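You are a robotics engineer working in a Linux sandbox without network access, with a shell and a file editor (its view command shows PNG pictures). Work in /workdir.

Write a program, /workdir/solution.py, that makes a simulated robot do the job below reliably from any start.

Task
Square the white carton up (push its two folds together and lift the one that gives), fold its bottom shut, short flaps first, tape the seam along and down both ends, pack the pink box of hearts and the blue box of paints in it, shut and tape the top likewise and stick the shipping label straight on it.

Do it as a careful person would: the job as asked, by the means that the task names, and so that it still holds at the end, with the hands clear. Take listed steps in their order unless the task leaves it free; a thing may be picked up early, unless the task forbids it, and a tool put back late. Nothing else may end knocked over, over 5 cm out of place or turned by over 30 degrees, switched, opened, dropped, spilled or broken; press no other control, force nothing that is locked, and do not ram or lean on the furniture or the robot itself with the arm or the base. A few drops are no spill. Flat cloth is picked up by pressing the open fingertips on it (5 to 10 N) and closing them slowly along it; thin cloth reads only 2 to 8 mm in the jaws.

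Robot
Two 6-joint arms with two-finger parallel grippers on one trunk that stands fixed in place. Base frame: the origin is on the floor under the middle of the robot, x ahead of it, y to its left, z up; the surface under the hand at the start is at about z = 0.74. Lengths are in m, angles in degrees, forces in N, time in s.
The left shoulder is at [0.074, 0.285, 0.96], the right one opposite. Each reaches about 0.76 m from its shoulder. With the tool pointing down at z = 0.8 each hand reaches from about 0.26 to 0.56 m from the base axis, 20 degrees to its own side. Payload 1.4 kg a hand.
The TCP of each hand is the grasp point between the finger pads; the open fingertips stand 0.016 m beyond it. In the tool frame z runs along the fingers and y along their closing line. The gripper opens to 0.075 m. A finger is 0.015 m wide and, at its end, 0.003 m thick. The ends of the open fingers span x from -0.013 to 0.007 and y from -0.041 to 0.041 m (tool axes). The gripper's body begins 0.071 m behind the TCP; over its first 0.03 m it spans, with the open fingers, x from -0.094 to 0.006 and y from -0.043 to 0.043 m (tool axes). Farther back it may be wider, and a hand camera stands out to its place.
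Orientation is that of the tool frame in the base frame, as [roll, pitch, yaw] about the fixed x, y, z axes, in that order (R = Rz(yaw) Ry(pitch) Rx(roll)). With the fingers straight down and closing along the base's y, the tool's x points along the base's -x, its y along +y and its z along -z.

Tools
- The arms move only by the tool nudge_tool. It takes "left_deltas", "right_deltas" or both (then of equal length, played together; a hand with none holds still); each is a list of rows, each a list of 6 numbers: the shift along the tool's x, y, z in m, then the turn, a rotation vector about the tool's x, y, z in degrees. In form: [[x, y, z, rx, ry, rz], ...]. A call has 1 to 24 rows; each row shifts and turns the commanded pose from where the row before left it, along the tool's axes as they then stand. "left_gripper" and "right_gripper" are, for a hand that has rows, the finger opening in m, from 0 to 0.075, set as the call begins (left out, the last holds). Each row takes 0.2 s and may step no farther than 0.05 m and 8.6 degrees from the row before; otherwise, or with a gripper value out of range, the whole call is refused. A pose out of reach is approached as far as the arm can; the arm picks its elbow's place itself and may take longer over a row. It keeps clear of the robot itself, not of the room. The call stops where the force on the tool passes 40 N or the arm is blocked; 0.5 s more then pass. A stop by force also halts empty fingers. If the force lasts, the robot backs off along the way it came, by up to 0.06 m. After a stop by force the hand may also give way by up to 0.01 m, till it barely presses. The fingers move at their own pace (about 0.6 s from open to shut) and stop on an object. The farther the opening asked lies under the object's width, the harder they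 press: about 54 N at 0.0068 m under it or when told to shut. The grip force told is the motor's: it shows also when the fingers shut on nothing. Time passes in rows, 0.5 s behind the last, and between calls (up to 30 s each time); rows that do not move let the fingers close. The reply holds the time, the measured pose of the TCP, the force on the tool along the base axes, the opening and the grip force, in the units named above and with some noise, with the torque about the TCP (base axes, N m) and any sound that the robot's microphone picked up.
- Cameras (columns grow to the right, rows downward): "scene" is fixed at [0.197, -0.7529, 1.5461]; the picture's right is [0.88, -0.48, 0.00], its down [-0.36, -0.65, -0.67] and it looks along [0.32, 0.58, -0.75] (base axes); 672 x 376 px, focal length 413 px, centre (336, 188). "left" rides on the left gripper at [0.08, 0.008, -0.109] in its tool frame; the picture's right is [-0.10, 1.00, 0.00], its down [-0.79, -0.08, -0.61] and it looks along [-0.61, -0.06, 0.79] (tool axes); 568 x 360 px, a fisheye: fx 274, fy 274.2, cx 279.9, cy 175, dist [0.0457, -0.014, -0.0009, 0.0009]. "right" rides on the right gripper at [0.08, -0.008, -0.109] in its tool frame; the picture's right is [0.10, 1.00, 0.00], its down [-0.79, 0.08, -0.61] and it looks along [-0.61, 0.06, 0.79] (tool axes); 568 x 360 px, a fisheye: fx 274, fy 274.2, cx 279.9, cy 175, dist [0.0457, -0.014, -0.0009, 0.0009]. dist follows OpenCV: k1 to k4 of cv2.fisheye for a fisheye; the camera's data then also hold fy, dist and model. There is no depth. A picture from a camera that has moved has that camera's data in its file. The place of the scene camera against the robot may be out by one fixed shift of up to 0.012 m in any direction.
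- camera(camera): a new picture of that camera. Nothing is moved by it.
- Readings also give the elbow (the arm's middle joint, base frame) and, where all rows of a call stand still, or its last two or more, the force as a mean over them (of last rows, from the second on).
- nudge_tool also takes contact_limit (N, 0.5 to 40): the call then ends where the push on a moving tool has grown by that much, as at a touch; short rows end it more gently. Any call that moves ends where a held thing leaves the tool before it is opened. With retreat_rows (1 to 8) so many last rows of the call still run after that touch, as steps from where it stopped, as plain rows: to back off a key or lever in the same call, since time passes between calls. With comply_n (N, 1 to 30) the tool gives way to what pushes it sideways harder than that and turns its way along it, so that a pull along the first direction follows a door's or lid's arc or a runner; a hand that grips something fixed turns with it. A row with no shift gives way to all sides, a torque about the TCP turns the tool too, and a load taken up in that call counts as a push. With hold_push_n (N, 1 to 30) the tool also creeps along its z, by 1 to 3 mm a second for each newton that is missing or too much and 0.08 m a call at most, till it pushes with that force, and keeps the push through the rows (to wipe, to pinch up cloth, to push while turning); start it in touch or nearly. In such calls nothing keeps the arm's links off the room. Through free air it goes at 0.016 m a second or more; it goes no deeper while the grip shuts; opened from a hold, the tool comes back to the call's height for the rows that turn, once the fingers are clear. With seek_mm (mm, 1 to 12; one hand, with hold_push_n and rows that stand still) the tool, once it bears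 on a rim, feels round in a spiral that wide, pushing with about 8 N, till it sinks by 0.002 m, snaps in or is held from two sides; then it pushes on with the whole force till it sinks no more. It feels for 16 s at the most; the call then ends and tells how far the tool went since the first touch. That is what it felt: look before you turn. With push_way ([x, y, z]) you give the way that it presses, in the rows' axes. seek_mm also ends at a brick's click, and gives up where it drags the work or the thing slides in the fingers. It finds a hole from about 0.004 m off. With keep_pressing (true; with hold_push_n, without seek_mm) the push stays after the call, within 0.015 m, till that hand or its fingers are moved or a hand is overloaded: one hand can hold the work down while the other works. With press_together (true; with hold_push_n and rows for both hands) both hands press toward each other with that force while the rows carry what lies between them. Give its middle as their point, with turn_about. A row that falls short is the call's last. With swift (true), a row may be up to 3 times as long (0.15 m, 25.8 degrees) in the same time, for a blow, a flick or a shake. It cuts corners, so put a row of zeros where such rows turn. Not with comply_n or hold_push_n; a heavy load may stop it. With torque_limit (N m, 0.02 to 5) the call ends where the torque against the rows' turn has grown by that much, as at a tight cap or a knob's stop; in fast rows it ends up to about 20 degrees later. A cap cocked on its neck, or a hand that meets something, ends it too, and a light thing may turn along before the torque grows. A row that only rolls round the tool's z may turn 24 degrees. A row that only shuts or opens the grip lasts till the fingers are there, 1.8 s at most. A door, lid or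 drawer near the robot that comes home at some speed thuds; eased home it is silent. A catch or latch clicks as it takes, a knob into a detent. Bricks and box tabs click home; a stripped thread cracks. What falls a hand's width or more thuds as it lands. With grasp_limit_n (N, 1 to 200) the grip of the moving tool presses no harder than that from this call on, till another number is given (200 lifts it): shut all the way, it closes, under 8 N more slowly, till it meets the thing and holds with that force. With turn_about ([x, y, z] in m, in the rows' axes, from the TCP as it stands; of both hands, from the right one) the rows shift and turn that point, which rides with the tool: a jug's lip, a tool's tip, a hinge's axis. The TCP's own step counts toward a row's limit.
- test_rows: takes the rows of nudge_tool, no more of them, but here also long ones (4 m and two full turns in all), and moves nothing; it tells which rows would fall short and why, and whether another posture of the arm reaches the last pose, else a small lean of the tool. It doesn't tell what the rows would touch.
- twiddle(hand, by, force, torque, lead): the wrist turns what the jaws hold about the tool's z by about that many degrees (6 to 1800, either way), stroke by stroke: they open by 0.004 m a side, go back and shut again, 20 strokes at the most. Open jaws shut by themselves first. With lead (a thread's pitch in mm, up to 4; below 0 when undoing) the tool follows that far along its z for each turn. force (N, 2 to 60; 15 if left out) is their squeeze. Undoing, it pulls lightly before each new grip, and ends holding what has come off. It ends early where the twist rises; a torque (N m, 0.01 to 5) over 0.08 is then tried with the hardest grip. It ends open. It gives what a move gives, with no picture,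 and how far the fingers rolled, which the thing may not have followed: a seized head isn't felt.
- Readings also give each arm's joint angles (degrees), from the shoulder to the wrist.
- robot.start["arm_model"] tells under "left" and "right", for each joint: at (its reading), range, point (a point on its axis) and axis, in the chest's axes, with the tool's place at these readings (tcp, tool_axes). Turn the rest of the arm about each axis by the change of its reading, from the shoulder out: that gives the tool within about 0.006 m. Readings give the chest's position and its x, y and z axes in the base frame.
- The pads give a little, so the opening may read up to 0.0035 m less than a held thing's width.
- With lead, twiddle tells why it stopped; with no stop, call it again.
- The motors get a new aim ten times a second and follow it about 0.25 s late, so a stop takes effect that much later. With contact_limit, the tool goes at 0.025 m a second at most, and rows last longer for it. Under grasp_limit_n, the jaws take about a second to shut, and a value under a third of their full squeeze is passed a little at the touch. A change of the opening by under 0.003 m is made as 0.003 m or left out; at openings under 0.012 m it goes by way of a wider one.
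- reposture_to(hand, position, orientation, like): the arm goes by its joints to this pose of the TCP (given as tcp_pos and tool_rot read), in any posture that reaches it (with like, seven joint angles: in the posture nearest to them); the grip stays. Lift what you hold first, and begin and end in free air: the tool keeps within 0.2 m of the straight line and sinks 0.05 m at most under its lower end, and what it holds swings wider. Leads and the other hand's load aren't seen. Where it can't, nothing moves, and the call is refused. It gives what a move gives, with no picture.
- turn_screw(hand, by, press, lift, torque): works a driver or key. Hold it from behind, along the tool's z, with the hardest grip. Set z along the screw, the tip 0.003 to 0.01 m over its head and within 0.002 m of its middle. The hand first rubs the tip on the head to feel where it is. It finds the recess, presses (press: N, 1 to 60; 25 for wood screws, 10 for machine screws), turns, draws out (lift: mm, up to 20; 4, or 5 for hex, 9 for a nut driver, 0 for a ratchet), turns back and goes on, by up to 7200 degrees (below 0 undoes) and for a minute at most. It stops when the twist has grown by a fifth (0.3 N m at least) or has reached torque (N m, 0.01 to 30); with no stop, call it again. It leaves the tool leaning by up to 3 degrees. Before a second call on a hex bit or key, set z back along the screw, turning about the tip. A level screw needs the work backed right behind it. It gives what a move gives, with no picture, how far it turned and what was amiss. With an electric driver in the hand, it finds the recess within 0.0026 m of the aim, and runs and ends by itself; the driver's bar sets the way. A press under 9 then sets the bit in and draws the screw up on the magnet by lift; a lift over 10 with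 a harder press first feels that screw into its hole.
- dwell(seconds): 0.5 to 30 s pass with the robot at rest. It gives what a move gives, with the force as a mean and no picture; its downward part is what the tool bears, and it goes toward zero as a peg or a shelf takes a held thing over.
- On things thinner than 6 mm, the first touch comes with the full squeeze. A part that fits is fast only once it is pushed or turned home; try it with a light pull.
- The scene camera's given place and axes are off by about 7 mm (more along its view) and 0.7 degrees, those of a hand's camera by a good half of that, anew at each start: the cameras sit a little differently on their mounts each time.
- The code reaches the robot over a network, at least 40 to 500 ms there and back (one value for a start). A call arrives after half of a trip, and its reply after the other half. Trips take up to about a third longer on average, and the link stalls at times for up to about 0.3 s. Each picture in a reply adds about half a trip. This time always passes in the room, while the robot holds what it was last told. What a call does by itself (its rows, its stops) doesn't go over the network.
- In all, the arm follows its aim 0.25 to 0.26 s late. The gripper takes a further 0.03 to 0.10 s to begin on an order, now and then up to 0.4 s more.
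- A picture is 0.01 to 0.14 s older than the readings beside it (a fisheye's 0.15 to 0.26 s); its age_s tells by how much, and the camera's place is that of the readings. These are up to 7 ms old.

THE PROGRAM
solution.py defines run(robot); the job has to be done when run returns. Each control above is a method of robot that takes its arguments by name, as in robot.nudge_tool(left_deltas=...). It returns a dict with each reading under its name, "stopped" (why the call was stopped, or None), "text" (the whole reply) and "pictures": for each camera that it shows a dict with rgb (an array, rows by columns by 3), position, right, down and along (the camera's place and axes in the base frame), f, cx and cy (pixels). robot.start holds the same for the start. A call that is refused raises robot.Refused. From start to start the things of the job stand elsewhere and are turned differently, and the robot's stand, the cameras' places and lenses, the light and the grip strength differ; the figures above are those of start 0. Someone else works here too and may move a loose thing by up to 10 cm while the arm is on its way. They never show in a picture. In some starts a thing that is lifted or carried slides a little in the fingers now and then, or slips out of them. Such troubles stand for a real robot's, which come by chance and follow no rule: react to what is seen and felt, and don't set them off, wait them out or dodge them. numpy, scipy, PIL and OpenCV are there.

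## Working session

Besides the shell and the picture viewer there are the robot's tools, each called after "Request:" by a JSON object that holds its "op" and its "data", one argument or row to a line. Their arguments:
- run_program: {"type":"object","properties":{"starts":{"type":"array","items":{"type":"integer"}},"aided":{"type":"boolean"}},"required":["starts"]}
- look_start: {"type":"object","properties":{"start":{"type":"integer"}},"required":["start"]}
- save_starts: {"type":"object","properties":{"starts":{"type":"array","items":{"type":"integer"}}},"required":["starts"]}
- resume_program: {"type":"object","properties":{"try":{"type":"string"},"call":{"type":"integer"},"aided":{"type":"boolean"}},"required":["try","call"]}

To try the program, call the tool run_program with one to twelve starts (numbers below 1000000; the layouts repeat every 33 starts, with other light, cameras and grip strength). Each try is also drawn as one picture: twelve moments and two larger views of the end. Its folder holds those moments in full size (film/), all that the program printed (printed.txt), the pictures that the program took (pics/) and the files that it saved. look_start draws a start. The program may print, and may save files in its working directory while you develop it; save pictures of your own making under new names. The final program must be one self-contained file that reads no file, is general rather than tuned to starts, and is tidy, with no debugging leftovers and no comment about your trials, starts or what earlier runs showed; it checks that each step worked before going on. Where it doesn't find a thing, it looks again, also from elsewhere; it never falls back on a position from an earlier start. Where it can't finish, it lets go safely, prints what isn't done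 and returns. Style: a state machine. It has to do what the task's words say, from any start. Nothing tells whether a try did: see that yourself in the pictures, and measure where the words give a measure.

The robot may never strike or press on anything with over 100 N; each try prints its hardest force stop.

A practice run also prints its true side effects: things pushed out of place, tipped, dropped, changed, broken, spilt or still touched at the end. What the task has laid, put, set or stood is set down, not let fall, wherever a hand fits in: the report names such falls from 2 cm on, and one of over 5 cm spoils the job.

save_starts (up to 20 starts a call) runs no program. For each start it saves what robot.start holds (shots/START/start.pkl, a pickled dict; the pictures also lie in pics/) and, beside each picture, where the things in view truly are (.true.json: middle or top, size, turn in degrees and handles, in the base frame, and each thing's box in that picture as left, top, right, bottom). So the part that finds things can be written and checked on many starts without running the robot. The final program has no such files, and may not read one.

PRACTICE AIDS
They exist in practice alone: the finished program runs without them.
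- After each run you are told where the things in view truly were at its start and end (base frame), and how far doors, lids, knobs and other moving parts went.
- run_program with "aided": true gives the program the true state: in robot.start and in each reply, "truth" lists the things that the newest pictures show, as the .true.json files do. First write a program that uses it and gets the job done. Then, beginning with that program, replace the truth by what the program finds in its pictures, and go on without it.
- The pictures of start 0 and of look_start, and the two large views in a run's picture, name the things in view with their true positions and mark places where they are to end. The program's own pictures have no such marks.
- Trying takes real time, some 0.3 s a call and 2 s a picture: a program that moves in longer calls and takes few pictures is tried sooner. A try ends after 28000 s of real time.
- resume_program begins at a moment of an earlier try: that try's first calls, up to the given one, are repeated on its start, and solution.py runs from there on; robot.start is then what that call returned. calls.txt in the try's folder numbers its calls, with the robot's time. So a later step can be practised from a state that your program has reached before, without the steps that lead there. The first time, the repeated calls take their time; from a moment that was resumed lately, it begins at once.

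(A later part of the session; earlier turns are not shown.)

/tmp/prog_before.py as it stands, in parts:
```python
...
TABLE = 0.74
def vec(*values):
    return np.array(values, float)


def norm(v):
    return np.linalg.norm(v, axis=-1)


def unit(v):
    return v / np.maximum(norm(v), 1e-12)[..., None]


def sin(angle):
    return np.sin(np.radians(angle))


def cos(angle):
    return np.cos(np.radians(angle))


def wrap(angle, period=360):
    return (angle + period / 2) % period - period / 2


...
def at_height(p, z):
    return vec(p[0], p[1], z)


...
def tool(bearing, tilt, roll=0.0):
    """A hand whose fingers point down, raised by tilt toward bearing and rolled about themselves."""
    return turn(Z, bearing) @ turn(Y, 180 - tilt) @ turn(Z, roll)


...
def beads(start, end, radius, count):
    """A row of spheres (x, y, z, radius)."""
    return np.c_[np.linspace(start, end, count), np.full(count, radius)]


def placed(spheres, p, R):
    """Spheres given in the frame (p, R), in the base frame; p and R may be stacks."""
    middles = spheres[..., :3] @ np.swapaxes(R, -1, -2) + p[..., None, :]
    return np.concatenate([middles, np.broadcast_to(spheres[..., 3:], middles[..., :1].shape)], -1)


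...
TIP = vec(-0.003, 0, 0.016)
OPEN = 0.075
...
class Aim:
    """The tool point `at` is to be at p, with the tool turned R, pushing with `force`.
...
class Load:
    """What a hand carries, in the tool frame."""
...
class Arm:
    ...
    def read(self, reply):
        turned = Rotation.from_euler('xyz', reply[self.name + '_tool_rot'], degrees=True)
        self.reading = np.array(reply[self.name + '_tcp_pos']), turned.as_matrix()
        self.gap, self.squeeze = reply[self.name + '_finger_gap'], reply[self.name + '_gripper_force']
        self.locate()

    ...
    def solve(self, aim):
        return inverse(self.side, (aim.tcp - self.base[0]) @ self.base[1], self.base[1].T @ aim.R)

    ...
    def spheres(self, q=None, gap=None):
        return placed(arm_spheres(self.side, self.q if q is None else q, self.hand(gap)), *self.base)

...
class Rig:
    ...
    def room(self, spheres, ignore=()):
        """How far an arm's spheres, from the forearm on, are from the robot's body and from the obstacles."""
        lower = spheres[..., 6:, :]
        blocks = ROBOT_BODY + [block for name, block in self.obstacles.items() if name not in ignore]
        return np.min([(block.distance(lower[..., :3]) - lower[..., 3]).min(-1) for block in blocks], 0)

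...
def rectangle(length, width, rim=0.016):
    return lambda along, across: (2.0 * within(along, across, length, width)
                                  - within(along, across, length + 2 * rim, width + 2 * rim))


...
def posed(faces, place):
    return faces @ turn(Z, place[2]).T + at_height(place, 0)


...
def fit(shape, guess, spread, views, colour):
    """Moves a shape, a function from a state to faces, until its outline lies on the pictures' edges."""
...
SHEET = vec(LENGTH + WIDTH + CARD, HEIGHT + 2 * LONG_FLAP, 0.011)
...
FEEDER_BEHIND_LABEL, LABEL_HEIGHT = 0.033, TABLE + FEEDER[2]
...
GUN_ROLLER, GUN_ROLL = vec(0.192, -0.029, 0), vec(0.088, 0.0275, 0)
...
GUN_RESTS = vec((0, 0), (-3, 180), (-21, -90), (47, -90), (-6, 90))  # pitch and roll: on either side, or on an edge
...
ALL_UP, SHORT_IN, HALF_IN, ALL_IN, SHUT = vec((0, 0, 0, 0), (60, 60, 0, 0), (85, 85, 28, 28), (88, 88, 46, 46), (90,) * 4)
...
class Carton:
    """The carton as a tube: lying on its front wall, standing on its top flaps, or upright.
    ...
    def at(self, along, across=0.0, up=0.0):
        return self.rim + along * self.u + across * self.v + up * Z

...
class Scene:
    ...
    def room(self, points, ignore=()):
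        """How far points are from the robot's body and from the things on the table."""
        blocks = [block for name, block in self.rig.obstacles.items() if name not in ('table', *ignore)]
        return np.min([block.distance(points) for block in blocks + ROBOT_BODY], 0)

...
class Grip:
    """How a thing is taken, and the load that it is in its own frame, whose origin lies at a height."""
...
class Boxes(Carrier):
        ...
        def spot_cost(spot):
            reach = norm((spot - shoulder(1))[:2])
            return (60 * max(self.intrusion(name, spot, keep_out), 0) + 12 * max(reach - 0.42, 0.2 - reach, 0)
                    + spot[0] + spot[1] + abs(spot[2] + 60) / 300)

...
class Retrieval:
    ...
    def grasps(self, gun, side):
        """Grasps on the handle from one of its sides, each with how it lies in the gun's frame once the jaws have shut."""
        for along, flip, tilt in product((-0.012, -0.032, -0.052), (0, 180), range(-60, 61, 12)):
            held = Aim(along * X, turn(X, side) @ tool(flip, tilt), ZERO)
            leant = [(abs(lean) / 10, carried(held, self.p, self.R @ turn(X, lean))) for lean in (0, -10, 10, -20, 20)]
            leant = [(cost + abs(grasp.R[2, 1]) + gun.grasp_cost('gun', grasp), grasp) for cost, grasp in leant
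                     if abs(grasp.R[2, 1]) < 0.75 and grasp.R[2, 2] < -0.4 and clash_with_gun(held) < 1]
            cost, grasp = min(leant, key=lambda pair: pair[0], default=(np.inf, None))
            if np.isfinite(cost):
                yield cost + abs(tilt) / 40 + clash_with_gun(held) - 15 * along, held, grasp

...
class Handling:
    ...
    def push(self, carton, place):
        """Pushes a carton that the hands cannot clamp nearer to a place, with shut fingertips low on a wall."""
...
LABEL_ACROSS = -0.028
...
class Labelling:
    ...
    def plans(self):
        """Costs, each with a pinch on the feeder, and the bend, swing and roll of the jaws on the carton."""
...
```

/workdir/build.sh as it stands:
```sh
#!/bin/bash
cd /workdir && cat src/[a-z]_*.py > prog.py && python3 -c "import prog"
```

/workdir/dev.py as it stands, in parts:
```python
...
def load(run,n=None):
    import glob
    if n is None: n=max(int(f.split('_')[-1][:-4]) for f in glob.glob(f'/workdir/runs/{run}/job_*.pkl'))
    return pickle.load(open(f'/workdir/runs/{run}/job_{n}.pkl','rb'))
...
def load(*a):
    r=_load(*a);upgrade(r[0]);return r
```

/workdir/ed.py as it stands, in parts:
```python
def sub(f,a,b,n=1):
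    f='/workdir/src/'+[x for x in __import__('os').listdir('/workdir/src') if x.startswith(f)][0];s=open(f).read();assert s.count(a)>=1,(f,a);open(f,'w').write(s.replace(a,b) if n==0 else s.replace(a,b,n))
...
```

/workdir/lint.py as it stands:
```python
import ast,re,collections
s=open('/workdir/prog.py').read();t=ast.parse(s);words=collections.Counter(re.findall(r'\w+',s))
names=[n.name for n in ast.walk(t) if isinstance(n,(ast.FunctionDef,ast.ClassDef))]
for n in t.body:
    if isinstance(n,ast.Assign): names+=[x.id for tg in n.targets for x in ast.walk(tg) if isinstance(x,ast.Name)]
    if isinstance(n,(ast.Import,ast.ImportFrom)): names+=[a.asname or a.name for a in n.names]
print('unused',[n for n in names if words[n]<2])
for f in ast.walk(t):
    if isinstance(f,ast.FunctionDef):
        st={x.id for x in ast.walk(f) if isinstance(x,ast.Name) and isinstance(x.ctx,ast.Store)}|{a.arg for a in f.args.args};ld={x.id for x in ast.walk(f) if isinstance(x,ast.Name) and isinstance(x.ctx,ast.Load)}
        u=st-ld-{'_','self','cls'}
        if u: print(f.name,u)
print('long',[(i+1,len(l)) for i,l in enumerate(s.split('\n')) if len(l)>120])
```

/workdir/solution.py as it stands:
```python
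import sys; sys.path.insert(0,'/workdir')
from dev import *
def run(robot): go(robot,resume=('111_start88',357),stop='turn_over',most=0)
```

```bash
cd /workdir && for spec in b_arms:464 c_vision:37 d_fitting:7 e_things:35 e_things:71 e_things:92 e_things:122 e_things:127 e_things:162 e_things:209 e_things:213 f_carton:10 g_scene:87 g_scene:102 h_carrying:25 h_carrying:80 h_carrying:109 h_carrying:179 h_carrying:187 h_carrying:317 h_carrying:324 i_opening:49 i_opening:171 i_opening:233 j_closing:171 j_closing:198 k_label:122; do f=${spec%:*}; n=${spec#*:}; echo "--- $spec"; sed -n "$((n-1)),$((n+1))p" src/$f.py; done; cat ed.py
```

```text
--- b_arms:464
        cost = (6 * norm(np.einsum('ni,nij->nj', ray, R) - SIGHT) + 8 * np.abs(norm(sight) - 0.34)
                + 2 * (np.abs(ray[:, 2] + 0.72) if way is None else 2 * norm(ray - way)) + np.abs(q - arm.q).max(1) / 200)
        for view in views:
--- c_vision:37
        angle = np.minimum(np.arctan2(radius, local[..., 2]), 1.5)
        return self.centre + self.focal * local[..., :2] * (angle * np.polyval(self.lens, angle ** 2) / radius)[..., None]

--- d_fitting:7
CONTRAST = {'white': [(-0.6, 0, 1.2)], 'red': [(0.6, -1.2, 0.6)], 'blue': [(-0.6, 0, 0.6)],
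            'red and grey': [(0.6, -1.2, 0.6), (-0.6, 0, 1.2)], 'card': [(-0.6, 0, 1.2), (0.2, 0.3, 0), (-0.15, -0.2, 0)]}
SEEN_AGAIN, WELL_SEEN, PLAINLY_SEEN = 0.45, 0.6, 0.7
--- e_things:35
    half = block.size / 2 + margin
    return posed(box_faces(at_height(-half, TABLE), at_height(half, block.middle[2] + half[2])), at_height(block.middle, block.bearing))

--- e_things:71
    fits = [best_fit(sheet_shape, [guess, last], (0.01, 0.01, 4), views, 'white')]
    fits.append(fit(sheet_shape, fits[0].state - np.sign(fits[0].state[2] + 90) * 180 * Z, (0.01, 0.01, 4), views, 'white'))
    return max(fits, key=slit_darkness)
--- e_things:92
    if fits[0].support < WELL_SEEN:
        fits += [found(each, [(colour, TABLE + each[2], rectangle(*each[:2], 0.03))]) for each in (size, size[[0, 2, 1]])]
    return max(fits, key=lambda each: each.support)
--- e_things:122
    points = np.vstack([np.linspace(-0.088 * X, 0.012 * X, 6), GUN_ROLL + 0.026 * Z + 0.022 * ring,
                        np.linspace(vec(0.025, 0.02, -0.029), vec(0.16, -0.016, -0.029), 6), GUN_ROLL + 0.046 * ring, GUN_ROLLER])
    p, R = gun_pose(states)
--- e_things:127
        red, tape, grey, free = np.moveaxis(view.sample(image, view.project(points)), -1, 0)
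        above, below = (np.clip(3 * side * (unit(view.position - p) * R[:, :, 2]).sum(1), 0, 1)[:, None] for side in (1, -1))
        shown = free * np.repeat(np.c_[np.full(len(p), 1.5), above, below, np.full(len(p), 0.7)], (6, 6, 6, 7), 1)
--- e_things:162
    """Fits the gun's outline from a rough state, or, unless that fits plainly better, from the nearest way to rest."""
    resting = np.r_[state[:2], state[2] * (state[2] > 0.06), state[3], GUN_RESTS[norm(wrap(GUN_RESTS - state[4:])).argmin()]]
    p, R = gun_pose(state)
--- e_things:209

FINDERS = {'sheet': find_sheet, 'gun': find_gun, 'label': find_label, **{name: partial(find_box, name) for name in BOXES}}

--- e_things:213
ROOM = {'sheet': (SHEET, ZERO), 'gun': (vec(0.31, 0.125, 0.058), vec(0.055, 0.016, 0)),
        'label': (FEEDER + 0.02 * X, (FEEDER_BEHIND_LABEL - 0.01) * X), **{name: (BOXES[name][0], ZERO) for name in BOXES}}
--- f_carton:10
# How the four upper flaps stand at each stage of the closing.
ALL_UP, SHORT_IN, HALF_IN, ALL_IN, SHUT = vec((0, 0, 0, 0), (60, 60, 0, 0), (85, 85, 28, 28), (88, 88, 46, 46), (90,) * 4)

--- g_scene:87
        rig, views, last = self.rig, [self.rig.look('scene')], at_height(self.places['gun'], TABLE)
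        places = sorted(vec(*product((0.32, 0.54), (-0.54, -0.28, 0.12, 0.3), [TABLE])), key=lambda place: norm(place - last))
        for k, place in enumerate([last, *places[1:]]):
--- g_scene:102
        return max(search_fallen_gun(beside, [(0.46, -0.42, 0), (0.46, 0.14, 0)], 0.3, GUN_RESTS),
                   search_fallen_gun(views, [self.carton.rim - TABLE * Z], 0.14, GUN_RESTS[:2]), key=lambda each: each[0])[1]

--- h_carrying:25
    middle = size[2] / 2 * Z
    return Grip(OPEN, size[1:], 15, TABLE, Load(name, 0.7, middle, beads(middle - 0.042 * X, middle + 0.042 * X, 0.024, 5)))

--- h_carrying:80
        origin, axes = (origin - arm.p) @ arm.R, grasp.R.T @ axes
        arm.load = replace(grip.load, centre=origin + axes @ grip.load.centre, spheres=placed(grip.load.spheres, origin, axes))
        self.go(grasp.by(CARRY * Z), free=True)
--- h_carrying:109
            way, crossed = heading(bearing), hull[np.abs((hull - middle) @ heading(bearing + 90)) < 0.012]
            aim = Aim(crossed[np.argmax(crossed @ (cos(tilt) * way + sin(tilt) * Z))], tool(bearing, tilt, roll), TIP - 0.02 * Z)
            cost = self.scene.aim_cost(arm, [aim, aim.by(-RAKED * way)], 0, (name, 'sheet'))
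--- h_carrying:179
                release_cost, release = self.best_grasp(name, spot, spot_flip, tilt, offset)
                plans.append((cost + release_cost + abs(tilt) / 40 + 30 * offset + 2 * spot_cost(spot), grasp, release, spot))
        return cheapest(plans, f'the {name} is out of reach')
--- h_carrying:187
            return self.put(name, *self.pick(name, partial(self.plan_shift, name))[1:])
        self.rake(name, posed(outline(size), place) * LEVEL + (TABLE + size[2]) * Z, posed(np.outer((-0.035, 0, 0.035), X), place))
        self.scene.find(name, [self.arm])
--- h_carrying:317
        """Poses on the free part of the table in which the gun just touches it, so tilted."""
        states = vec(*product(np.arange(0.24, 0.6, 0.04), np.arange(-0.6, 0.3, 0.04), [0], range(5, 360, 20), [pitch], [roll]))
        p, R = gun_pose(states)
--- h_carrying:324
        costs = (20 * np.maximum(0.26 - reach, 0) + 6 * norm(p[:, :2] - PARKING[:2]) + 2 * (abs(roll) > 45)
                 + np.abs(wrap(states[:, 3] - PARKING[2])) / 120 + 8 * np.maximum(self.scene.front + 0.02 - hull[..., 0].min(1), 0))
        return zip(costs[free], states[free][:, [0, 1, 3]], p[free], R[free])
--- i_opening:49
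            aims = [Aim(point, arm.leaning(point, lean)) for point in points]
            room = self.rig.room(arm.spheres(np.array([arm.solve(aim)[0] for aim in aims]), 0), self.rig.obstacles).min()
            if arm.margin(*aims, aims[0].by(0.03 * Z)) > 8 and room > 0.027 and \
--- i_opening:171
        rig.move(right=corner(110, press=3), gain=0.3)
        rig.move(left=[stop.pushing(ZERO).by(up * Z - out * u) for up, out in ((0.006, 0.012), (0.09, 0.125))], free=True)
        for angle in (120, 130, 137):
--- i_opening:233
        return self.tumble(tube, at_height(tube.at(HALF_WIDTH * cos(tube.state[3])), TABLE + HALF_WIDTH),
                           np.linspace(LYING_CLAMP, (65, 15, 61), 11), Carton('bottom up', np.r_[place, tube.state[3:]]),
                           TABLE + SHEET[1] / 2 + 0.002, 0.042)
--- j_closing:171
        choice, _ = refine(lambda trial: -cls(scene, trial).leeway(), vec(0, 82, 0.02, -0.03, 30, 26, -60),
                           vec(-12, 76, -0.02, -0.045, -10, 10, -90), vec(18, 85, 0.05, 0.01, 80, 31, 0), scene.rig.random)
        return cls(scene, choice)
--- j_closing:198
        gun = frame(-self.carton.v, sin(pitch) * u - cos(pitch) * Z)
        return Aim(self.carton.at(along, -drift, up), gun @ self.grip, GUN_ROLLER @ self.grip, push[0] * u + push[1] * Z, soft)

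--- k_label:122
        aim, u = label_pinch(self.goal(), carton.rim[2] + 0.006, *self.hold), carton.u
        rig.travel(aim.by(0.09 * Z + 0.012 * u), Aim(carton.at(0.09, LABEL_ACROSS, 0.05), tool(carton.state[2] + 180, 15)))
        rig.move(left=aim.by(0.06 * Z + 0.012 * u), times=2)
def sub(f,a,b,n=1):
    f='/workdir/src/'+[x for x in __import__('os').listdir('/workdir/src') if x.startswith(f)][0];s=open(f).read();assert s.count(a)>=1,(f,a);open(f,'w').write(s.replace(a,b) if n==0 else s.replace(a,b,n))
def put(f,name,text):
    "replaces the function or method of that name"
    import re
    f='/workdir/src/'+[x for x in __import__('os').listdir('/workdir/src') if x.startswith(f)][0];L=open(f).read().split('\n')
    i=[k for k,l in enumerate(L) if re.match(r'\s*(def|class) '+name+r'[(:]',l)];assert len(i)==1,(name,i);i=i[0];ind=len(L[i])-len(L[i].lstrip());j=i+1
    while j<len(L) and (not L[j].strip() or len(L[j])-len(L[j].lstrip())>ind): j+=1
    while not L[j-1].strip(): j-=1
    new=text.strip('\n').split('\n') if text else []
    if not new:
        while j<len(L) and not L[j].strip(): j+=1
    open(f,'w').write('\n'.join(L[:i]+new+L[j:]))
```

```bash
cd /workdir && cat > /tmp/wrap.py <<'E'
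import sys; sys.path.insert(0,'/workdir')
from ed import *
sub('b',"2 * norm(ray - way)) + np.abs(q - arm.q).max(1) / 200)","2 * norm(ray - way))\n                + np.abs(q - arm.q).max(1) / 200)")
sub('c',"        return self.centre + self.focal * local[..., :2] * (angle * np.polyval(self.lens, angle ** 2) / radius)[..., None]",
"        scale = angle * np.polyval(self.lens, angle ** 2) / radius\n        return self.centre + self.focal * local[..., :2] * scale[..., None]")
sub('d',"(-0.6, 0, 1.2)], 'card':","(-0.6, 0, 1.2)],\n            'card':")
sub('e',"block.middle[2] + half[2])), at_height(block.middle, block.bearing))","block.middle[2] + half[2])),\n                 at_height(block.middle, block.bearing))")
sub('e',"    fits.append(fit(sheet_shape, fits[0].state - np.sign(fits[0].state[2] + 90) * 180 * Z, (0.01, 0.01, 4), views, 'white'))",
"    turned = fits[0].state - np.sign(fits[0].state[2] + 90) * 180 * Z\n    fits.append(fit(sheet_shape, turned, (0.01, 0.01, 4), views, 'white'))")
sub('e',"rectangle(*each[:2], 0.03))]) for each in (size, size[[0, 2, 1]])]","rectangle(*each[:2], 0.03))])\n                 for each in (size, size[[0, 2, 1]])]")
sub('e',"-0.029), 6), GUN_ROLL + 0.046 * ring, GUN_ROLLER])","-0.029), 6),\n                        GUN_ROLL + 0.046 * ring, GUN_ROLLER])")
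sub('e',"        above, below = (np.clip(3 * side * (unit(view.position - p) * R[:, :, 2]).sum(1), 0, 1)[:, None] for side in (1, -1))",
"        facing = (unit(view.position - p) * R[:, :, 2]).sum(1)\n        above, below = (np.clip(3 * side * facing, 0, 1)[:, None] for side in (1, -1))")
sub('e',"    resting = np.r_[state[:2], state[2] * (state[2] > 0.06), state[3], GUN_RESTS[norm(wrap(GUN_RESTS - state[4:])).argmin()]]",
"    rest = GUN_RESTS[norm(wrap(GUN_RESTS - state[4:])).argmin()]\n    resting = np.r_[state[:2], state[2] * (state[2] > 0.06), state[3], rest]")
sub('e',"'label': find_label, **{name","'label': find_label,\n           **{name")
sub('e',"(FEEDER_BEHIND_LABEL - 0.01) * X), **{name","(FEEDER_BEHIND_LABEL - 0.01) * X),\n        **{name")
sub('f',"ALL_UP, SHORT_IN, HALF_IN, ALL_IN, SHUT = vec((0, 0, 0, 0), (60, 60, 0, 0), (85, 85, 28, 28), (88, 88, 46, 46), (90,) * 4)",
"ALL_UP, SHORT_IN, HALF_IN = vec((0, 0, 0, 0), (60, 60, 0, 0), (85, 85, 28, 28))\nALL_IN, SHUT = vec((88, 88, 46, 46), (90, 90, 90, 90))")
sub('g',"[TABLE])), key=lambda place: norm(place - last))","[TABLE])),\n                        key=lambda place: norm(place - last))")
sub('g',"0.14, GUN_RESTS[:2]), key=lambda each: each[0])[1]","0.14, GUN_RESTS[:2]),\n                   key=lambda each: each[0])[1]")
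sub('h',"    return Grip(OPEN, size[1:], 15, TABLE, Load(name, 0.7, middle, beads(middle - 0.042 * X, middle + 0.042 * X, 0.024, 5)))",
"    spheres = beads(middle - 0.042 * X, middle + 0.042 * X, 0.024, 5)\n    return Grip(OPEN, size[1:], 15, TABLE, Load(name, 0.7, middle, spheres))")
sub('h',"grip.load.centre, spheres=placed(","grip.load.centre,\n                           spheres=placed(")
sub('h',"            aim = Aim(crossed[np.argmax(crossed @ (cos(tilt) * way + sin(tilt) * Z))], tool(bearing, tilt, roll), TIP - 0.02 * Z)",
"            edge = crossed[np.argmax(crossed @ (cos(tilt) * way + sin(tilt) * Z))]\n            aim = Aim(edge, tool(bearing, tilt, roll), TIP - 0.02 * Z)")
sub('h',"                plans.append((cost + release_cost + abs(tilt) / 40 + 30 * offset + 2 * spot_cost(spot), grasp, release, spot))",
"                total = cost + release_cost + abs(tilt) / 40 + 30 * offset + 2 * spot_cost(spot)\n                plans.append((total, grasp, release, spot))")
sub('h',"(TABLE + size[2]) * Z, posed(np.outer(","(TABLE + size[2]) * Z,\n                  posed(np.outer(")
sub('h','"""Grasps on the handle from one of its sides, each with how it lies in the gun\'s frame once the jaws have shut."""','"""Grasps on the handle from one of its sides, each with how it lies in the gun\'s frame in shut jaws."""')
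sub('h',"[0], range(5, 360, 20), [pitch], [roll]))","[0],\n                              range(5, 360, 20), [pitch], [roll]))")
sub('h',"PARKING[2])) / 120 + 8 * np.maximum(","PARKING[2])) / 120\n                 + 8 * np.maximum(")
sub('i',"            room = self.rig.room(arm.spheres(np.array([arm.solve(aim)[0] for aim in aims]), 0), self.rig.obstacles).min()",
"            postures = np.array([arm.solve(aim)[0] for aim in aims])\n            room = self.rig.room(arm.spheres(postures, 0), self.rig.obstacles).min()")
sub('i',"((0.006, 0.012), (0.09, 0.125))], free=True)","((0.006, 0.012), (0.09, 0.125))],\n                 free=True)")
sub('i',"(65, 15, 61), 11), Carton('bottom up', np.r_[place, tube.state[3:]]),\n                           TABLE + SHEET[1] / 2 + 0.002, 0.042)",
"(65, 15, 61), 11),\n                           Carton('bottom up', np.r_[place, tube.state[3:]]), TABLE + SHEET[1] / 2 + 0.002, 0.042)")
sub('j',"80, 31, 0), scene.rig.random)","80, 31, 0),\n                           scene.rig.random)")
sub('j',"GUN_ROLLER @ self.grip, push[0] * u + push[1] * Z, soft)","GUN_ROLLER @ self.grip,\n                   push[0] * u + push[1] * Z, soft)")
sub('k',"0.012 * u), Aim(carton.at(0.09, LABEL_ACROSS, 0.05)","0.012 * u),\n                   Aim(carton.at(0.09, LABEL_ACROSS, 0.05)")
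E
python3 /tmp/wrap.py && ./build.sh; python3 lint.py; diff <(python3 -c "import ast;print(ast.unparse(ast.parse(open('/tmp/prog_before.py').read())))") <(python3 -c "import ast;print(ast.unparse(ast.parse(open('prog.py').read())))") | cut -c1-200; cat src/z_job.py
```

```text
unused []
long []
700c700,701
<         return self.centre + self.focal * local[..., :2] * (angle * np.polyval(self.lens, angle ** 2) / radius)[..., None]
---
>         scale = angle * np.polyval(self.lens, angle ** 2) / radius
>         return self.centre + self.focal * local[..., :2] * scale[..., None]
1065c1066,1067
<     fits.append(fit(sheet_shape, fits[0].state - np.sign(fits[0].state[2] + 90) * 180 * Z, (0.01, 0.01, 4), views, 'white'))
---
>     turned = fits[0].state - np.sign(fits[0].state[2] + 90) * 180 * Z
>     fits.append(fit(sheet_shape, turned, (0.01, 0.01, 4), views, 'white'))
1111c1113,1114
<         above, below = (np.clip(3 * side * (unit(view.position - p) * R[:, :, 2]).sum(1), 0, 1)[:, None] for side in (1, -1))
---
>         facing = (unit(view.position - p) * R[:, :, 2]).sum(1)
>         above, below = (np.clip(3 * side * facing, 0, 1)[:, None] for side in (1, -1))
1142c1145,1146
<     resting = np.r_[state[:2], state[2] * (state[2] > 0.06), state[3], GUN_RESTS[norm(wrap(GUN_RESTS - state[4:])).argmin()]]
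---
>     rest = GUN_RESTS[norm(wrap(GUN_RESTS - state[4:])).argmin()]
>     resting = np.r_[state[:2], state[2] * (state[2] > 0.06), state[3], rest]
1187c1191,1192
< ALL_UP, SHORT_IN, HALF_IN, ALL_IN, SHUT = vec((0, 0, 0, 0), (60, 60, 0, 0), (85, 85, 28, 28), (88, 88, 46, 46), (90,) * 4)
---
> ALL_UP, SHORT_IN, HALF_IN = vec((0, 0, 0, 0), (60, 60, 0, 0), (85, 85, 28, 28))
> ALL_IN, SHUT = vec((88, 88, 46, 46), (90, 90, 90, 90))
1539c1544,1545
<     return Grip(OPEN, size[1:], 15, TABLE, Load(name, 0.7, middle, beads(middle - 0.042 * X, middle + 0.042 * X, 0.024, 5)))
---
>     spheres = beads(middle - 0.042 * X, middle + 0.042 * X, 0.024, 5)
>     return Grip(OPEN, size[1:], 15, TABLE, Load(name, 0.7, middle, spheres))
1617c1623,1624
<             aim = Aim(crossed[np.argmax(crossed @ (cos(tilt) * way + sin(tilt) * Z))], tool(bearing, tilt, roll), TIP - 0.02 * Z)
---
>             edge = crossed[np.argmax(crossed @ (cos(tilt) * way + sin(tilt) * Z))]
>             aim = Aim(edge, tool(bearing, tilt, roll), TIP - 0.02 * Z)
1679c1686,1687
<                 plans.append((cost + release_cost + abs(tilt) / 40 + 30 * offset + 2 * spot_cost(spot), grasp, release, spot))
---
>                 total = cost + release_cost + abs(tilt) / 40 + 30 * offset + 2 * spot_cost(spot)
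>                 plans.append((total, grasp, release, spot))
1798c1806
<         """Grasps on the handle from one of its sides, each with how it lies in the gun's frame once the jaws have shut."""
---
>         """Grasps on the handle from one of its sides, each with how it lies in the gun's frame in shut jaws."""
1905c1913,1914
<             room = self.rig.room(arm.spheres(np.array([arm.solve(aim)[0] for aim in aims]), 0), self.rig.obstacles).min()
---
>             postures = np.array([arm.solve(aim)[0] for aim in aims])
>             room = self.rig.room(arm.spheres(postures, 0), self.rig.obstacles).min()


# ---------------------------------------------------------------- the job

STEPS = ['carton squared up', 'bottom taped', 'boxes packed', 'top taped', 'label stuck on', 'gun put back']
MOST_TRIES, MOST_VISITS = 5, 24
CLASPABLE = 0.068  # the widest slot between the long flaps that the open jaws can straddle


class Job:
    """The state machine. Each state is a method that does a step, checks it and names the next state."""

    def __init__(self, robot):
        self.rig = Rig(robot)
        self.left, self.right = self.rig.left, self.rig.right
        self.scene = Scene(self.rig)
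        self.boxes, self.gun = Boxes(self.scene, 'left'), Gun(self.scene, 'right')
        self.handling, self.folding = Handling(self.scene), Folding(self.scene)
        self.labelling, self.taping = Labelling(self.scene), None
        self.done, self.abandoned = set(), False
        self.strips, self.visits, self.failures = Counter(), Counter(), Counter()

    def survey(self):
        self.scene.survey()
        return 'clear_work_place'

    def clear_work_place(self):
        awkward = [name for name in BOXES if self.boxes.is_in_the_way(name) or not self.boxes.lies_handy(name)]
        if not awkward:
            return 'place_sheet'
        self.boxes.shift(max(awkward, key=lambda name: self.scene.places[name][1]))
        return 'clear_work_place'

    def place_sheet(self):
        if self.handling.sheet_lies_well():
            return 'open_sheet'
        self.handling.slide_sheet(self.scene.sheet_goal())
        return 'place_sheet'

    def open_sheet(self):
        self.look_at_tube(self.handling.lift_fold())
        return 'square_up'

    def look_at_tube(self, expected):
        return self.scene.measure([expected], (0.008, 0.012, 3, 10, 0.1, 0.1, 0.1, 0.1), [self.right])

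    def square_up(self):
        corner = self.scene.carton.state[3]
        if corner < 10:
            self.scene.flatten()
            return 'place_sheet'
        if 76 < corner < 104:
            self.done.add('carton squared up')
            return 'stand_up'
        self.look_at_tube(self.handling.over_bend(self.scene.carton))
        return 'square_up'

    def look_at_carton(self, expected, flap_doubt=4, views=None):
        return self.scene.measure([expected], (0.012, 0.012, 5, 8, *[flap_doubt] * 4), [self.left, self.right], views)

    def look_from_above(self, expected):
        self.folding.hover(expected)
        return self.look_at_carton(expected)

    def stand_up(self):
        goal = self.handling.turning_place()
        if not self.lies_within(goal, 0.045, 12):
            self.look_at_tube(self.handling.shift(self.scene.carton, goal))
            return 'square_up'
        self.look_from_above(self.handling.stand_up(self.scene.carton))
        return 'close_carton'

    def lies_within(self, goal, distance, angle):
        off = self.scene.carton.state[:3] - goal
        return np.abs(off[:2]).max() < distance and abs(off[2]) < angle

    def close_carton(self):
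        """Picks the next step at the upper end, by how its flaps stand."""
        carton = self.scene.carton
        goal = self.handling.closing_place(carton.stance)
        if carton.flaps[2:].min() >= 36:
            self.taping = Taping.planned(self.scene)
            ready = self.lies_within(goal, 0.008, 2.5) or self.taping.leeway() > 1.4 and self.lies_within(goal, 0.03, 8)
            return 'take_gun' if ready else 'place_carton'
        if not self.lies_within(goal, 0.018, 6):
            return 'place_carton'
        if carton.flaps[2:].min() >= 14:
            one_down = carton.flaps[2:].max() > 42 and np.ptp(carton.slot) < CLASPABLE
            return 'clasp_long_flaps' if one_down else 'press_long_flaps'
        return 'fold_long_flaps' if carton.flaps[:2].min() > 40 else 'fold_short_flaps'

    def place_carton(self):
        carton = self.scene.carton
        self.look_from_above(self.handling.shift(carton, self.handling.closing_place(carton.stance)))
        return 'close_carton'

    def fold_short_flaps(self):
        self.folding.short_flaps(self.scene.carton)
        if self.look_at_carton(self.scene.carton.folded(SHORT_IN), 10).flaps[:2].min() < 40:
            raise Setback('a short flap has not stayed folded')
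        return 'close_carton'

    def fold_long_flaps(self):
        expected = self.folding.long_flaps(self.scene.carton)
        if self.look_at_carton(expected, 8).flaps[2:].min() < 14:
            raise Setback('a long flap has not stayed folded')
        return 'close_carton'

    def press_long_flaps(self):
        self.folding.press_long_flaps(self.scene.carton)
        if self.look_at_carton(self.scene.carton.folded(ALL_IN), 10).flaps[2:].max() < 36:
            raise Setback('the long flaps have not stayed down')
        return 'close_carton'

    def clasp_long_flaps(self):
        self.folding.clasp(self.scene.carton)
        self.folding.unclasp()
        if self.look_at_carton(self.scene.carton.folded(ALL_IN), 6).flaps[2:].min() < 36:
            raise Setback('a long flap has not stayed down')
        return 'close_carton'

    def take_gun(self):
        if not self.gun.lies_handy():
            self.gun.turn_round()
            return 'take_gun'
        self.folding.clasp(self.scene.carton)
        self.gun.take(self.taping.slant)
        return 'tape'

    def fetch_gun(self):
        """Lays the gun flat and handy again after a fall."""
        if self.gun.lies_flat():
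            with suppress(OutOfReach):
                self.gun.turn_round()
                return 'recover'
        Retrieval(self.scene).carry_out()
        return 'recover'

    def tape(self):
        self.taping.lay()
        self.gun.put_down()
        return 'check_tape'

    def check_tape(self):
        views = self.scene.views_of_ends([])
        carton = self.look_at_carton(self.scene.carton.folded(SHUT), 2, views)
        end = 'bottom' if carton.stance == 'bottom up' else 'top'
        lengths = tape_lengths(carton, views)
        if (lengths < LEAST_TAPE).any():
            lengths = tape_lengths(carton, self.scene.views_of_ends(views))
        print(f'Tape at the {end}, on the right wall, the seam and the left wall:', lengths.round(3), 'm')
        self.strips[end] += 1
        if (lengths < LEAST_TAPE).any():
            return 'give_up' if self.strips[end] == MOST_TRIES else 'close_carton'
        self.done.add(f'{end} taped')
        return 'turn_over' if end == 'bottom' else 'peel_label'

    def turn_over(self):
        goal = self.handling.turning_place()
        if not self.lies_within(goal, 0.022, 6):
            self.look_at_carton(self.handling.shift(self.scene.carton, goal))
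            return 'turn_over'
        self.look_from_above(self.handling.turn_over(self.scene.carton))
        return 'pack'

    def pack(self):
        if len(self.scene.packed) == len(PACKING_ORDER):
            self.done.add('boxes packed')
            self.look_from_above(self.scene.carton)
            return 'close_carton'
        name = PACKING_ORDER[len(self.scene.packed)]
        if not self.boxes.lies_handy(name):
            self.boxes.shift(name)
            return 'pack'
        self.boxes.pack(name)
        if not self.scene.in_carton(name, self.left):
            raise Setback(f'the {name} is not in the carton')
        return 'pack'

    def peel_label(self):
        place = self.labelling.better_place()
        if place:
            self.look_at_carton(self.handling.shift(self.scene.carton, vec(*place)), 2)
            return 'peel_label'
        self.labelling.peel()
        if self.labelling.on_feeder():
            self.left.load = None
            raise Setback('the label has stayed on its feeder')
        return 'lay_label'

    def lay_label(self):
        self.labelling.lay()
        return 'smooth_label'

    def smooth_label(self):
        self.labelling.smooth()
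        return 'check_label'

    def check_label(self):
        found = self.labelling.on_carton()
        if found is None:
            self.labelling.laid = False
            return 'peel_label' if self.labelling.on_feeder() else 'give_up'
        print('The label is turned by {} degrees and lies {:.3f} m from its goal.'.format(*found))
        if abs(found[0]) > STRAIGHT:
            return 'give_up'
        self.done.add('label stuck on')
        return 'put_gun_back'

    def put_gun_back(self):
        if not self.gun.lies_flat():
            return 'fetch_gun'
        if not self.gun.is_home():
            self.gun.put_back()
            return 'put_gun_back'
        self.done.add('gun put back')
        return 'finish'

    def finish(self):
        self.rig.draw_back()
        self.rig.travel(rest('left'), rest('right'), jaws=dict.fromkeys(SIDES, OPEN))
        return None

    def give_up(self):
        """Leaves the carton as it is and tidies up; if that is what fails, only lets go."""
        tidying, self.abandoned = self.abandoned or 'label stuck on' in self.done, True
        return 'let_go' if tidying or not self.scene.surveyed else 'recover'

    def let_go(self):
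        for action in (self.rig.draw_back, self.boxes.put_down, self.gun.put_down, self.finish):
            with suppress(*TROUBLES):
                action()

    def recover(self):
        """Takes the hands clear, sets down what they hold, and looks how things stand now."""
        self.rig.draw_back()
        if self.right.load:
            self.rig.travel(left=aside('left'))
        for carrier in (self.boxes, self.gun):
            carrier.put_down()
        if not self.scene.surveyed:
            return 'survey'
        self.rig.travel(rest('left'), rest('right'))
        self.scene.take_stock()
        return self.next_step()

    def next_step(self):
        carton, done = self.scene.carton, self.done
        gun_can_wait = 'top taped' in done and 'label stuck on' not in done and self.failures['fetch_gun'] > 1
        if not (gun_can_wait or self.gun.lies_flat() and (self.gun.is_home() or self.gun.lies_handy())):
            return 'fetch_gun'
        if self.abandoned or 'label stuck on' in done:
            return 'put_gun_back'
        if carton is None:
            return 'clear_work_place'
        if carton.stance == 'lying':
            return 'square_up'
        if carton.stance == 'bottom up' and 'bottom taped' in done:
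            return 'turn_over'
        if carton.stance == 'upright' and 'boxes packed' not in done:
            return 'pack'
        if 'top taped' in done:
            return 'lay_label' if self.left.load else 'smooth_label' if self.labelling.laid else 'peel_label'
        return 'check_tape' if carton.flaps[2:].min() > 75 else 'close_carton'

    def enter(self, state):
        return getattr(self, state)()

    def work(self, state='survey'):
        visits, failures = self.visits, self.failures
        while state:
            visits[state] += 1
            if visits[state] > MOST_VISITS or failures[state] >= MOST_TRIES:
                visits.clear()
                failures.clear()
                state = 'give_up'
            try:
                following = self.enter(state)
                failures[state] = 0
            except TROUBLES as trouble:
                print(f'{state}: {trouble}')
                if isinstance(trouble, Slipped) and trouble.name in GRIPS:
                    self.scene.places[trouble.name] = trouble.point * LEVEL
                failures[state] += 1
                following = 'recover'
            state = following
        missing = [step for step in STEPS if step not in self.done]
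        print('Not done: ' + ', '.join(missing) if missing else 'The job is done.')


def run(robot):
    Job(robot).work()
```

```bash
cd /workdir && ./rs "" "" "most=3" && cat solution.py
```

```text
import sys; sys.path.insert(0,'/workdir')
from dev import *
def run(robot): go(robot,most=3)
```

Request:
{"op": "run_program", "data": {
  "starts": [121,120,119,127,99,100,101,102,103,104,105,106],
  "aided": true
}}

```text
start 121: the program ran to its end; ended at 892 s after 417 calls; force stops 0; side effects: ro carton back bottom is still touched; ro carton front bottom is still touched; picture: runs/116_start121/film.png
truly, at the start (base frame, m): white carton middle [0.319, -0.073, 0.742], turned -73.0 degrees; pink box of hearts middle [0.316, 0.127, 0.76], turned 25.0 degrees; white carton inside top [0.276, -0.086, 0.813], turned -73.0 degrees; blue box of paints middle [0.473, 0.169, 0.757], turned -120.0 degrees; shipping label middle [0.603, 0.083, 0.815], turned -78.0 degrees; white carton back wall middle [0.36, -0.207, 0.751], turned to 178.0 degrees (shut 90.0, open 0.0); white carton right wall middle [0.369, -0.236, 0.744], turned to 2.0 degrees (shut 90.0, open 0.0); white carton back top flap middle [0.443, -0.181, 0.751], turned to 0.0 degrees (shut 90.0, open 0.0); white carton back bottom flap middle [0.278, -0.232, 0.751], turned to 0.0 degrees (shut 90.0, open 0.0); white carton right bottom flap middle [0.29, -0.26, 0.744], turned to -0.0 degrees (shut 90.0, open 0.0); white carton left wall middle [0.31, -0.044, 0.748], turned to 2.0 degrees (shut 90.0, open 0.0); white carton front top flap middle [0.401, -0.048, 0.742], turned to 0.0 degrees (shut 90.0, open 0.0); white carton front bottom flap middle [0.236, -0.098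, 0.742], turned to 0.0 degrees (shut 90.0, open 0.0); white carton left top flap middle [0.389, -0.02, 0.748], turned to 0.0 degrees (shut 90.0, open 0.0); white carton left bottom flap middle [0.231, -0.069, 0.748], turned to 0.0 degrees (shut 90.0, open 0.0); red tape gun middle [0.418, -0.549, 0.769], turned 28.0 degrees
truly, at the end (base frame, m): white carton middle [0.385, -0.063, 0.861], turned -89.0 degrees; pink box of hearts middle [0.383, 0.342, 0.76], turned 36.0 degrees; white carton inside top [0.457, -0.061, 0.906], turned -89.0 degrees; shipping label middle [0.603, 0.083, 0.815], turned -78.0 degrees; white carton left bottom flap middle [0.455, 0.004, 0.908], turned to 89.7 degrees (shut 90.0, open 0.0); white carton front bottom flap middle [0.421, -0.062, 0.912], turned to 89.8 degrees (shut 90.0, open 0.0); white carton back bottom flap middle [0.493, -0.062, 0.912], turned to 90.0 degrees (shut 90.0, open 0.0); white carton left wall middle [0.455, 0.04, 0.861], turned to 89.0 degrees (shut 90.0, open 0.0); white carton back wall middle [0.529, -0.062, 0.861], turned to 91.0 degrees (shut 90.0, open 0.0); white carton right bottom flap middle [0.459, -0.128, 0.908], turned to 89.7 degrees (shut 90.0, open 0.0); white carton left top flap middle [0.455, 0.039, 0.779], turned to 0.9 degrees (shut 90.0, open 0.0); white carton right wall middle [0.459, -0.164, 0.861], turned to 89.0 degrees (shut 90.0, open 0.0); white carton front top flap middle [0.385, -0.063, 0.775], turned to -0.6 degrees (shut 90.0, open 0.0); white carton right top flap middle [0.459, -0.163, 0.779], turned to 1.1 degrees (shut 90.0, open 0.0); label feeder middle [0.635, 0.089, 0.777], turned -78.0 degrees; carton leaflet middle [0.737, -0.321, 0.873], turned -90.0 degrees
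truly, parts that move: white carton back wall turns from 90 (shut) to 0 (open) degrees: 178 at the start, 45 to 178 on the way, 91 at the end; white carton right wall turns from 90 (shut) to 0 (open) degrees: 2 at the start, 2 to 135 on the way, 89 at the end; white carton back top flap turns from 90 (shut) to 0 (open) degrees: 0 at the start, -0.8 to 5.4 on the way, 4.3 at the end; white carton back bottom flap turns from 90 (shut) to 0 (open) degrees: 0 at the start, -3.5 to 90.3 on the way, 90 at the end; white carton right bottom flap turns from 90 (shut) to 0 (open) degrees: -0 at the start, -0.4 to 126 on the way, 89.7 at the end; white carton left wall turns from 90 (shut) to 0 (open) degrees: 2 at the start, 2 to 135 on the way, 89 at the end; white carton front top flap turns from 90 (shut) to 0 (open) degrees: 0 at the start, -0.8 to 5.5 on the way, -0.6 at the end; white carton front bottom flap turns from 90 (shut) to 0 (open) degrees: 0 at the start, -4.5 to 90.3 on the way, 89.8 at the end
fold_long_flaps: a long flap has not stayed folded
tape: the roller does not get over the rim
recover: a hand fell short of its way
Tape at the bottom, on the right wall, the seam and the left wall: [0.061 0.199 0.019] m

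start 120: the program ran to its end; ended at 1270 s after 637 calls; force stops 0; side effects: none; picture: runs/116_start120/film.png
truly, at the start (base frame, m): pink box of hearts middle [0.444, 0.098, 0.76], turned -116.0 degrees; white carton inside top [0.566, -0.089, 0.813], turned 178.0 degrees; blue box of paints middle [0.437, 0.304, 0.757], turned 85.0 degrees; shipping label middle [0.683, 0.155, 0.815], turned -104.0 degrees; white carton right wall middle [0.394, -0.128, 0.744], turned to 2.0 degrees (shut 90.0, open 0.0); white carton right bottom flap middle [0.397, -0.045, 0.744], turned to -0.0 degrees (shut 90.0, open 0.0); white carton back wall middle [0.424, -0.129, 0.751], turned to 178.0 degrees (shut 90.0, open 0.0); white carton back bottom flap middle [0.427, -0.043, 0.751], turned to 0.0 degrees (shut 90.0, open 0.0); white carton right top flap middle [0.391, -0.21, 0.744], turned to -0.0 degrees (shut 90.0, open 0.0); white carton back top flap middle [0.421, -0.215, 0.751], turned to 0.0 degrees (shut 90.0, open 0.0); white carton front bottom flap middle [0.567, -0.047, 0.742], turned to 0.0 degrees (shut 90.0, open 0.0); white carton left wall middle [0.594, -0.135, 0.748], turned to 2.0 degrees (shut 90.0, open 0.0); white carton left bottom flap middle [0.597, -0.052, 0.748], turned to 0.0 degrees (shut 90.0, open 0.0); white carton front top flap middle [0.561, -0.22, 0.742], turned to 0.0 degrees (shut 90.0, open 0.0); white carton left top flap middle [0.591, -0.217, 0.748], turned to 0.0 degrees (shut 90.0, open 0.0); label feeder middle [0.715, 0.147, 0.777], turned -104.0 degrees
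truly, at the end (base frame, m): shipping label middle [0.409, -0.08, 0.845], turned -176.0 degrees; white carton right top flap middle [0.447, -0.148, 0.839], turned to 89.9 degrees (shut 90.0, open 0.0); white carton right wall middle [0.45, -0.184, 0.792], turned to 89.6 degrees (shut 90.0, open 0.0); white carton back top flap middle [0.406, -0.085, 0.843], turned to 90.2 degrees (shut 90.0, open 0.0); red tape gun middle [0.515, -0.485, 0.769], turned 7.0 degrees; white carton back wall middle [0.371, -0.088, 0.792], turned to 90.4 degrees (shut 90.0, open 0.0); white carton front top flap middle [0.478, -0.079, 0.843], turned to 90.1 degrees (shut 90.0, open 0.0)
truly, parts that move: white carton right wall turns from 90 (shut) to 0 (open) degrees: 2 at the start, 2 to 135 on the way, 89.6 at the end; white carton right bottom flap turns from 90 (shut) to 0 (open) degrees: -0 at the start, -0.1 to 124.5 on the way, 89.7 at the end; white carton back wall turns from 90 (shut) to 0 (open) degrees: 178 at the start, 45 to 178 on the way, 90.4 at the end; white carton back bottom flap turns from 90 (shut) to 0 (open) degrees: 0 at the start, -1.5 to 90.3 on the way, 90 at the end; white carton right top flap turns from 90 (shut) to 0 (open) degrees: -0 at the start, -0 to 102.8 on the way, 89.9 at the end; white carton back top flap turns from 90 (shut) to 0 (open) degrees: 0 at the start, -0.2 to 90.3 on the way, 90.2 at the end; white carton front bottom flap turns from 90 (shut) to 0 (open) degrees: 0 at the start, -3.4 to 90.3 on the way, 90 at the end; white carton left wall turns from 90 (shut) to 0 (open) degrees: 2 at the start, 2 to 135 on the way, 89.7 at the end
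Tape at the bottom, on the right wall, the seam and the left wall: [0.058 0.199 0.059] m
Tape at the top, on the right wall, the seam and the left wall: [0.08  0.199 0.08 ] m
The label is turned by -1 degrees and lies 0.005 m from its goal.
The job is done.

start 119: the program ran to its end; ended at 1340 s after 635 calls; force stops 0; side effects: none; picture: runs/116_start119/film.png
truly, at the start (base frame, m): white carton middle [0.515, -0.11, 0.742], turned -90.0 degrees; pink box of hearts middle [0.469, 0.082, 0.76], turned 75.0 degrees; white carton inside top [0.47, -0.11, 0.813], turned -90.0 degrees; blue box of paints middle [0.464, 0.224, 0.757], turned -33.0 degrees; shipping label middle [0.714, 0.042, 0.815], turned -97.0 degrees; white carton front bottom flap middle [0.429, -0.11, 0.742], turned to 0.0 degrees (shut 90.0, open 0.0); white carton left bottom flap middle [0.432, -0.08, 0.748], turned to 0.0 degrees (shut 90.0, open 0.0); white carton back bottom flap middle [0.429, -0.25, 0.751], turned to 0.0 degrees (shut 90.0, open 0.0); white carton right bottom flap middle [0.433, -0.28, 0.744], turned to -0.0 degrees (shut 90.0, open 0.0); white carton left wall middle [0.515, -0.08, 0.748], turned to 2.0 degrees (shut 90.0, open 0.0); white carton back wall middle [0.515, -0.25, 0.751], turned to 178.0 degrees (shut 90.0, open 0.0); white carton right wall middle [0.515, -0.28, 0.744], turned to 2.0 degrees (shut 90.0, open 0.0); white carton left top flap middle [0.597, -0.08, 0.748], turned to 0.0 degrees (shut 90.0, open 0.0); white carton front top flap middle [0.601, -0.11, 0.742], turned to 0.0 degrees (shut 90.0, open 0.0); white carton back top flap middle [0.601, -0.25, 0.751], turned to 0.0 degrees (shut 90.0, open 0.0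); white carton right top flap middle [0.597, -0.28, 0.744], turned to -0.0 degrees (shut 90.0, open 0.0)
truly, at the end (base frame, m): white carton middle [0.51, -0.098, 0.792], turned -87.0 degrees; shipping label middle [0.414, -0.101, 0.845], turned -177.0 degrees; white carton right top flap middle [0.441, -0.167, 0.839], turned to 89.9 degrees (shut 90.0, open 0.0); white carton right wall middle [0.443, -0.203, 0.792], turned to 89.8 degrees (shut 90.0, open 0.0); white carton back top flap middle [0.402, -0.103, 0.843], turned to 90.2 degrees (shut 90.0, open 0.0); white carton back wall middle [0.366, -0.104, 0.792], turned to 90.2 degrees (shut 90.0, open 0.0); white carton front top flap middle [0.474, -0.099, 0.843], turned to 90.1 degrees (shut 90.0, open 0.0); red tape gun middle [0.63, -0.468, 0.769], turned 8.0 degrees
truly, parts that move: white carton front bottom flap turns from 90 (shut) to 0 (open) degrees: 0 at the start, -0.1 to 90.3 on the way, 90 at the end; white carton left bottom flap turns from 90 (shut) to 0 (open) degrees: 0 at the start, 0 to 128.5 on the way, 89.7 at the end; white carton back bottom flap turns from 90 (shut) to 0 (open) degrees: 0 at the start, -0.3 to 90.3 on the way, 90 at the end; white carton right bottom flap turns from 90 (shut) to 0 (open) degrees: -0 at the start, -0.4 to 121.9 on the way, 89.7 at the end; white carton left wall turns from 90 (shut) to 0 (open) degrees: 2 at the start, 2 to 135 on the way, 89.8 at the end; white carton back wall turns from 90 (shut) to 0 (open) degrees: 178 at the start, 45 to 178 on the way, 90.2 at the end; white carton right wall turns from 90 (shut) to 0 (open) degrees: 2 at the start, 2 to 135 on the way, 89.8 at the end; white carton left top flap turns from 90 (shut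) to 0 (open) degrees: 0 at the start, -2.3 to 102.8 on the way, 89.9 at the end
Tape at the bottom, on the right wall, the seam and the left wall: [0.059 0.199 0.058] m
Tape at the top, on the right wall, the seam and the left wall: [0.08  0.199 0.08 ] m
The label is turned by 0 degrees and lies 0.007 m from its goal.
The job is done.

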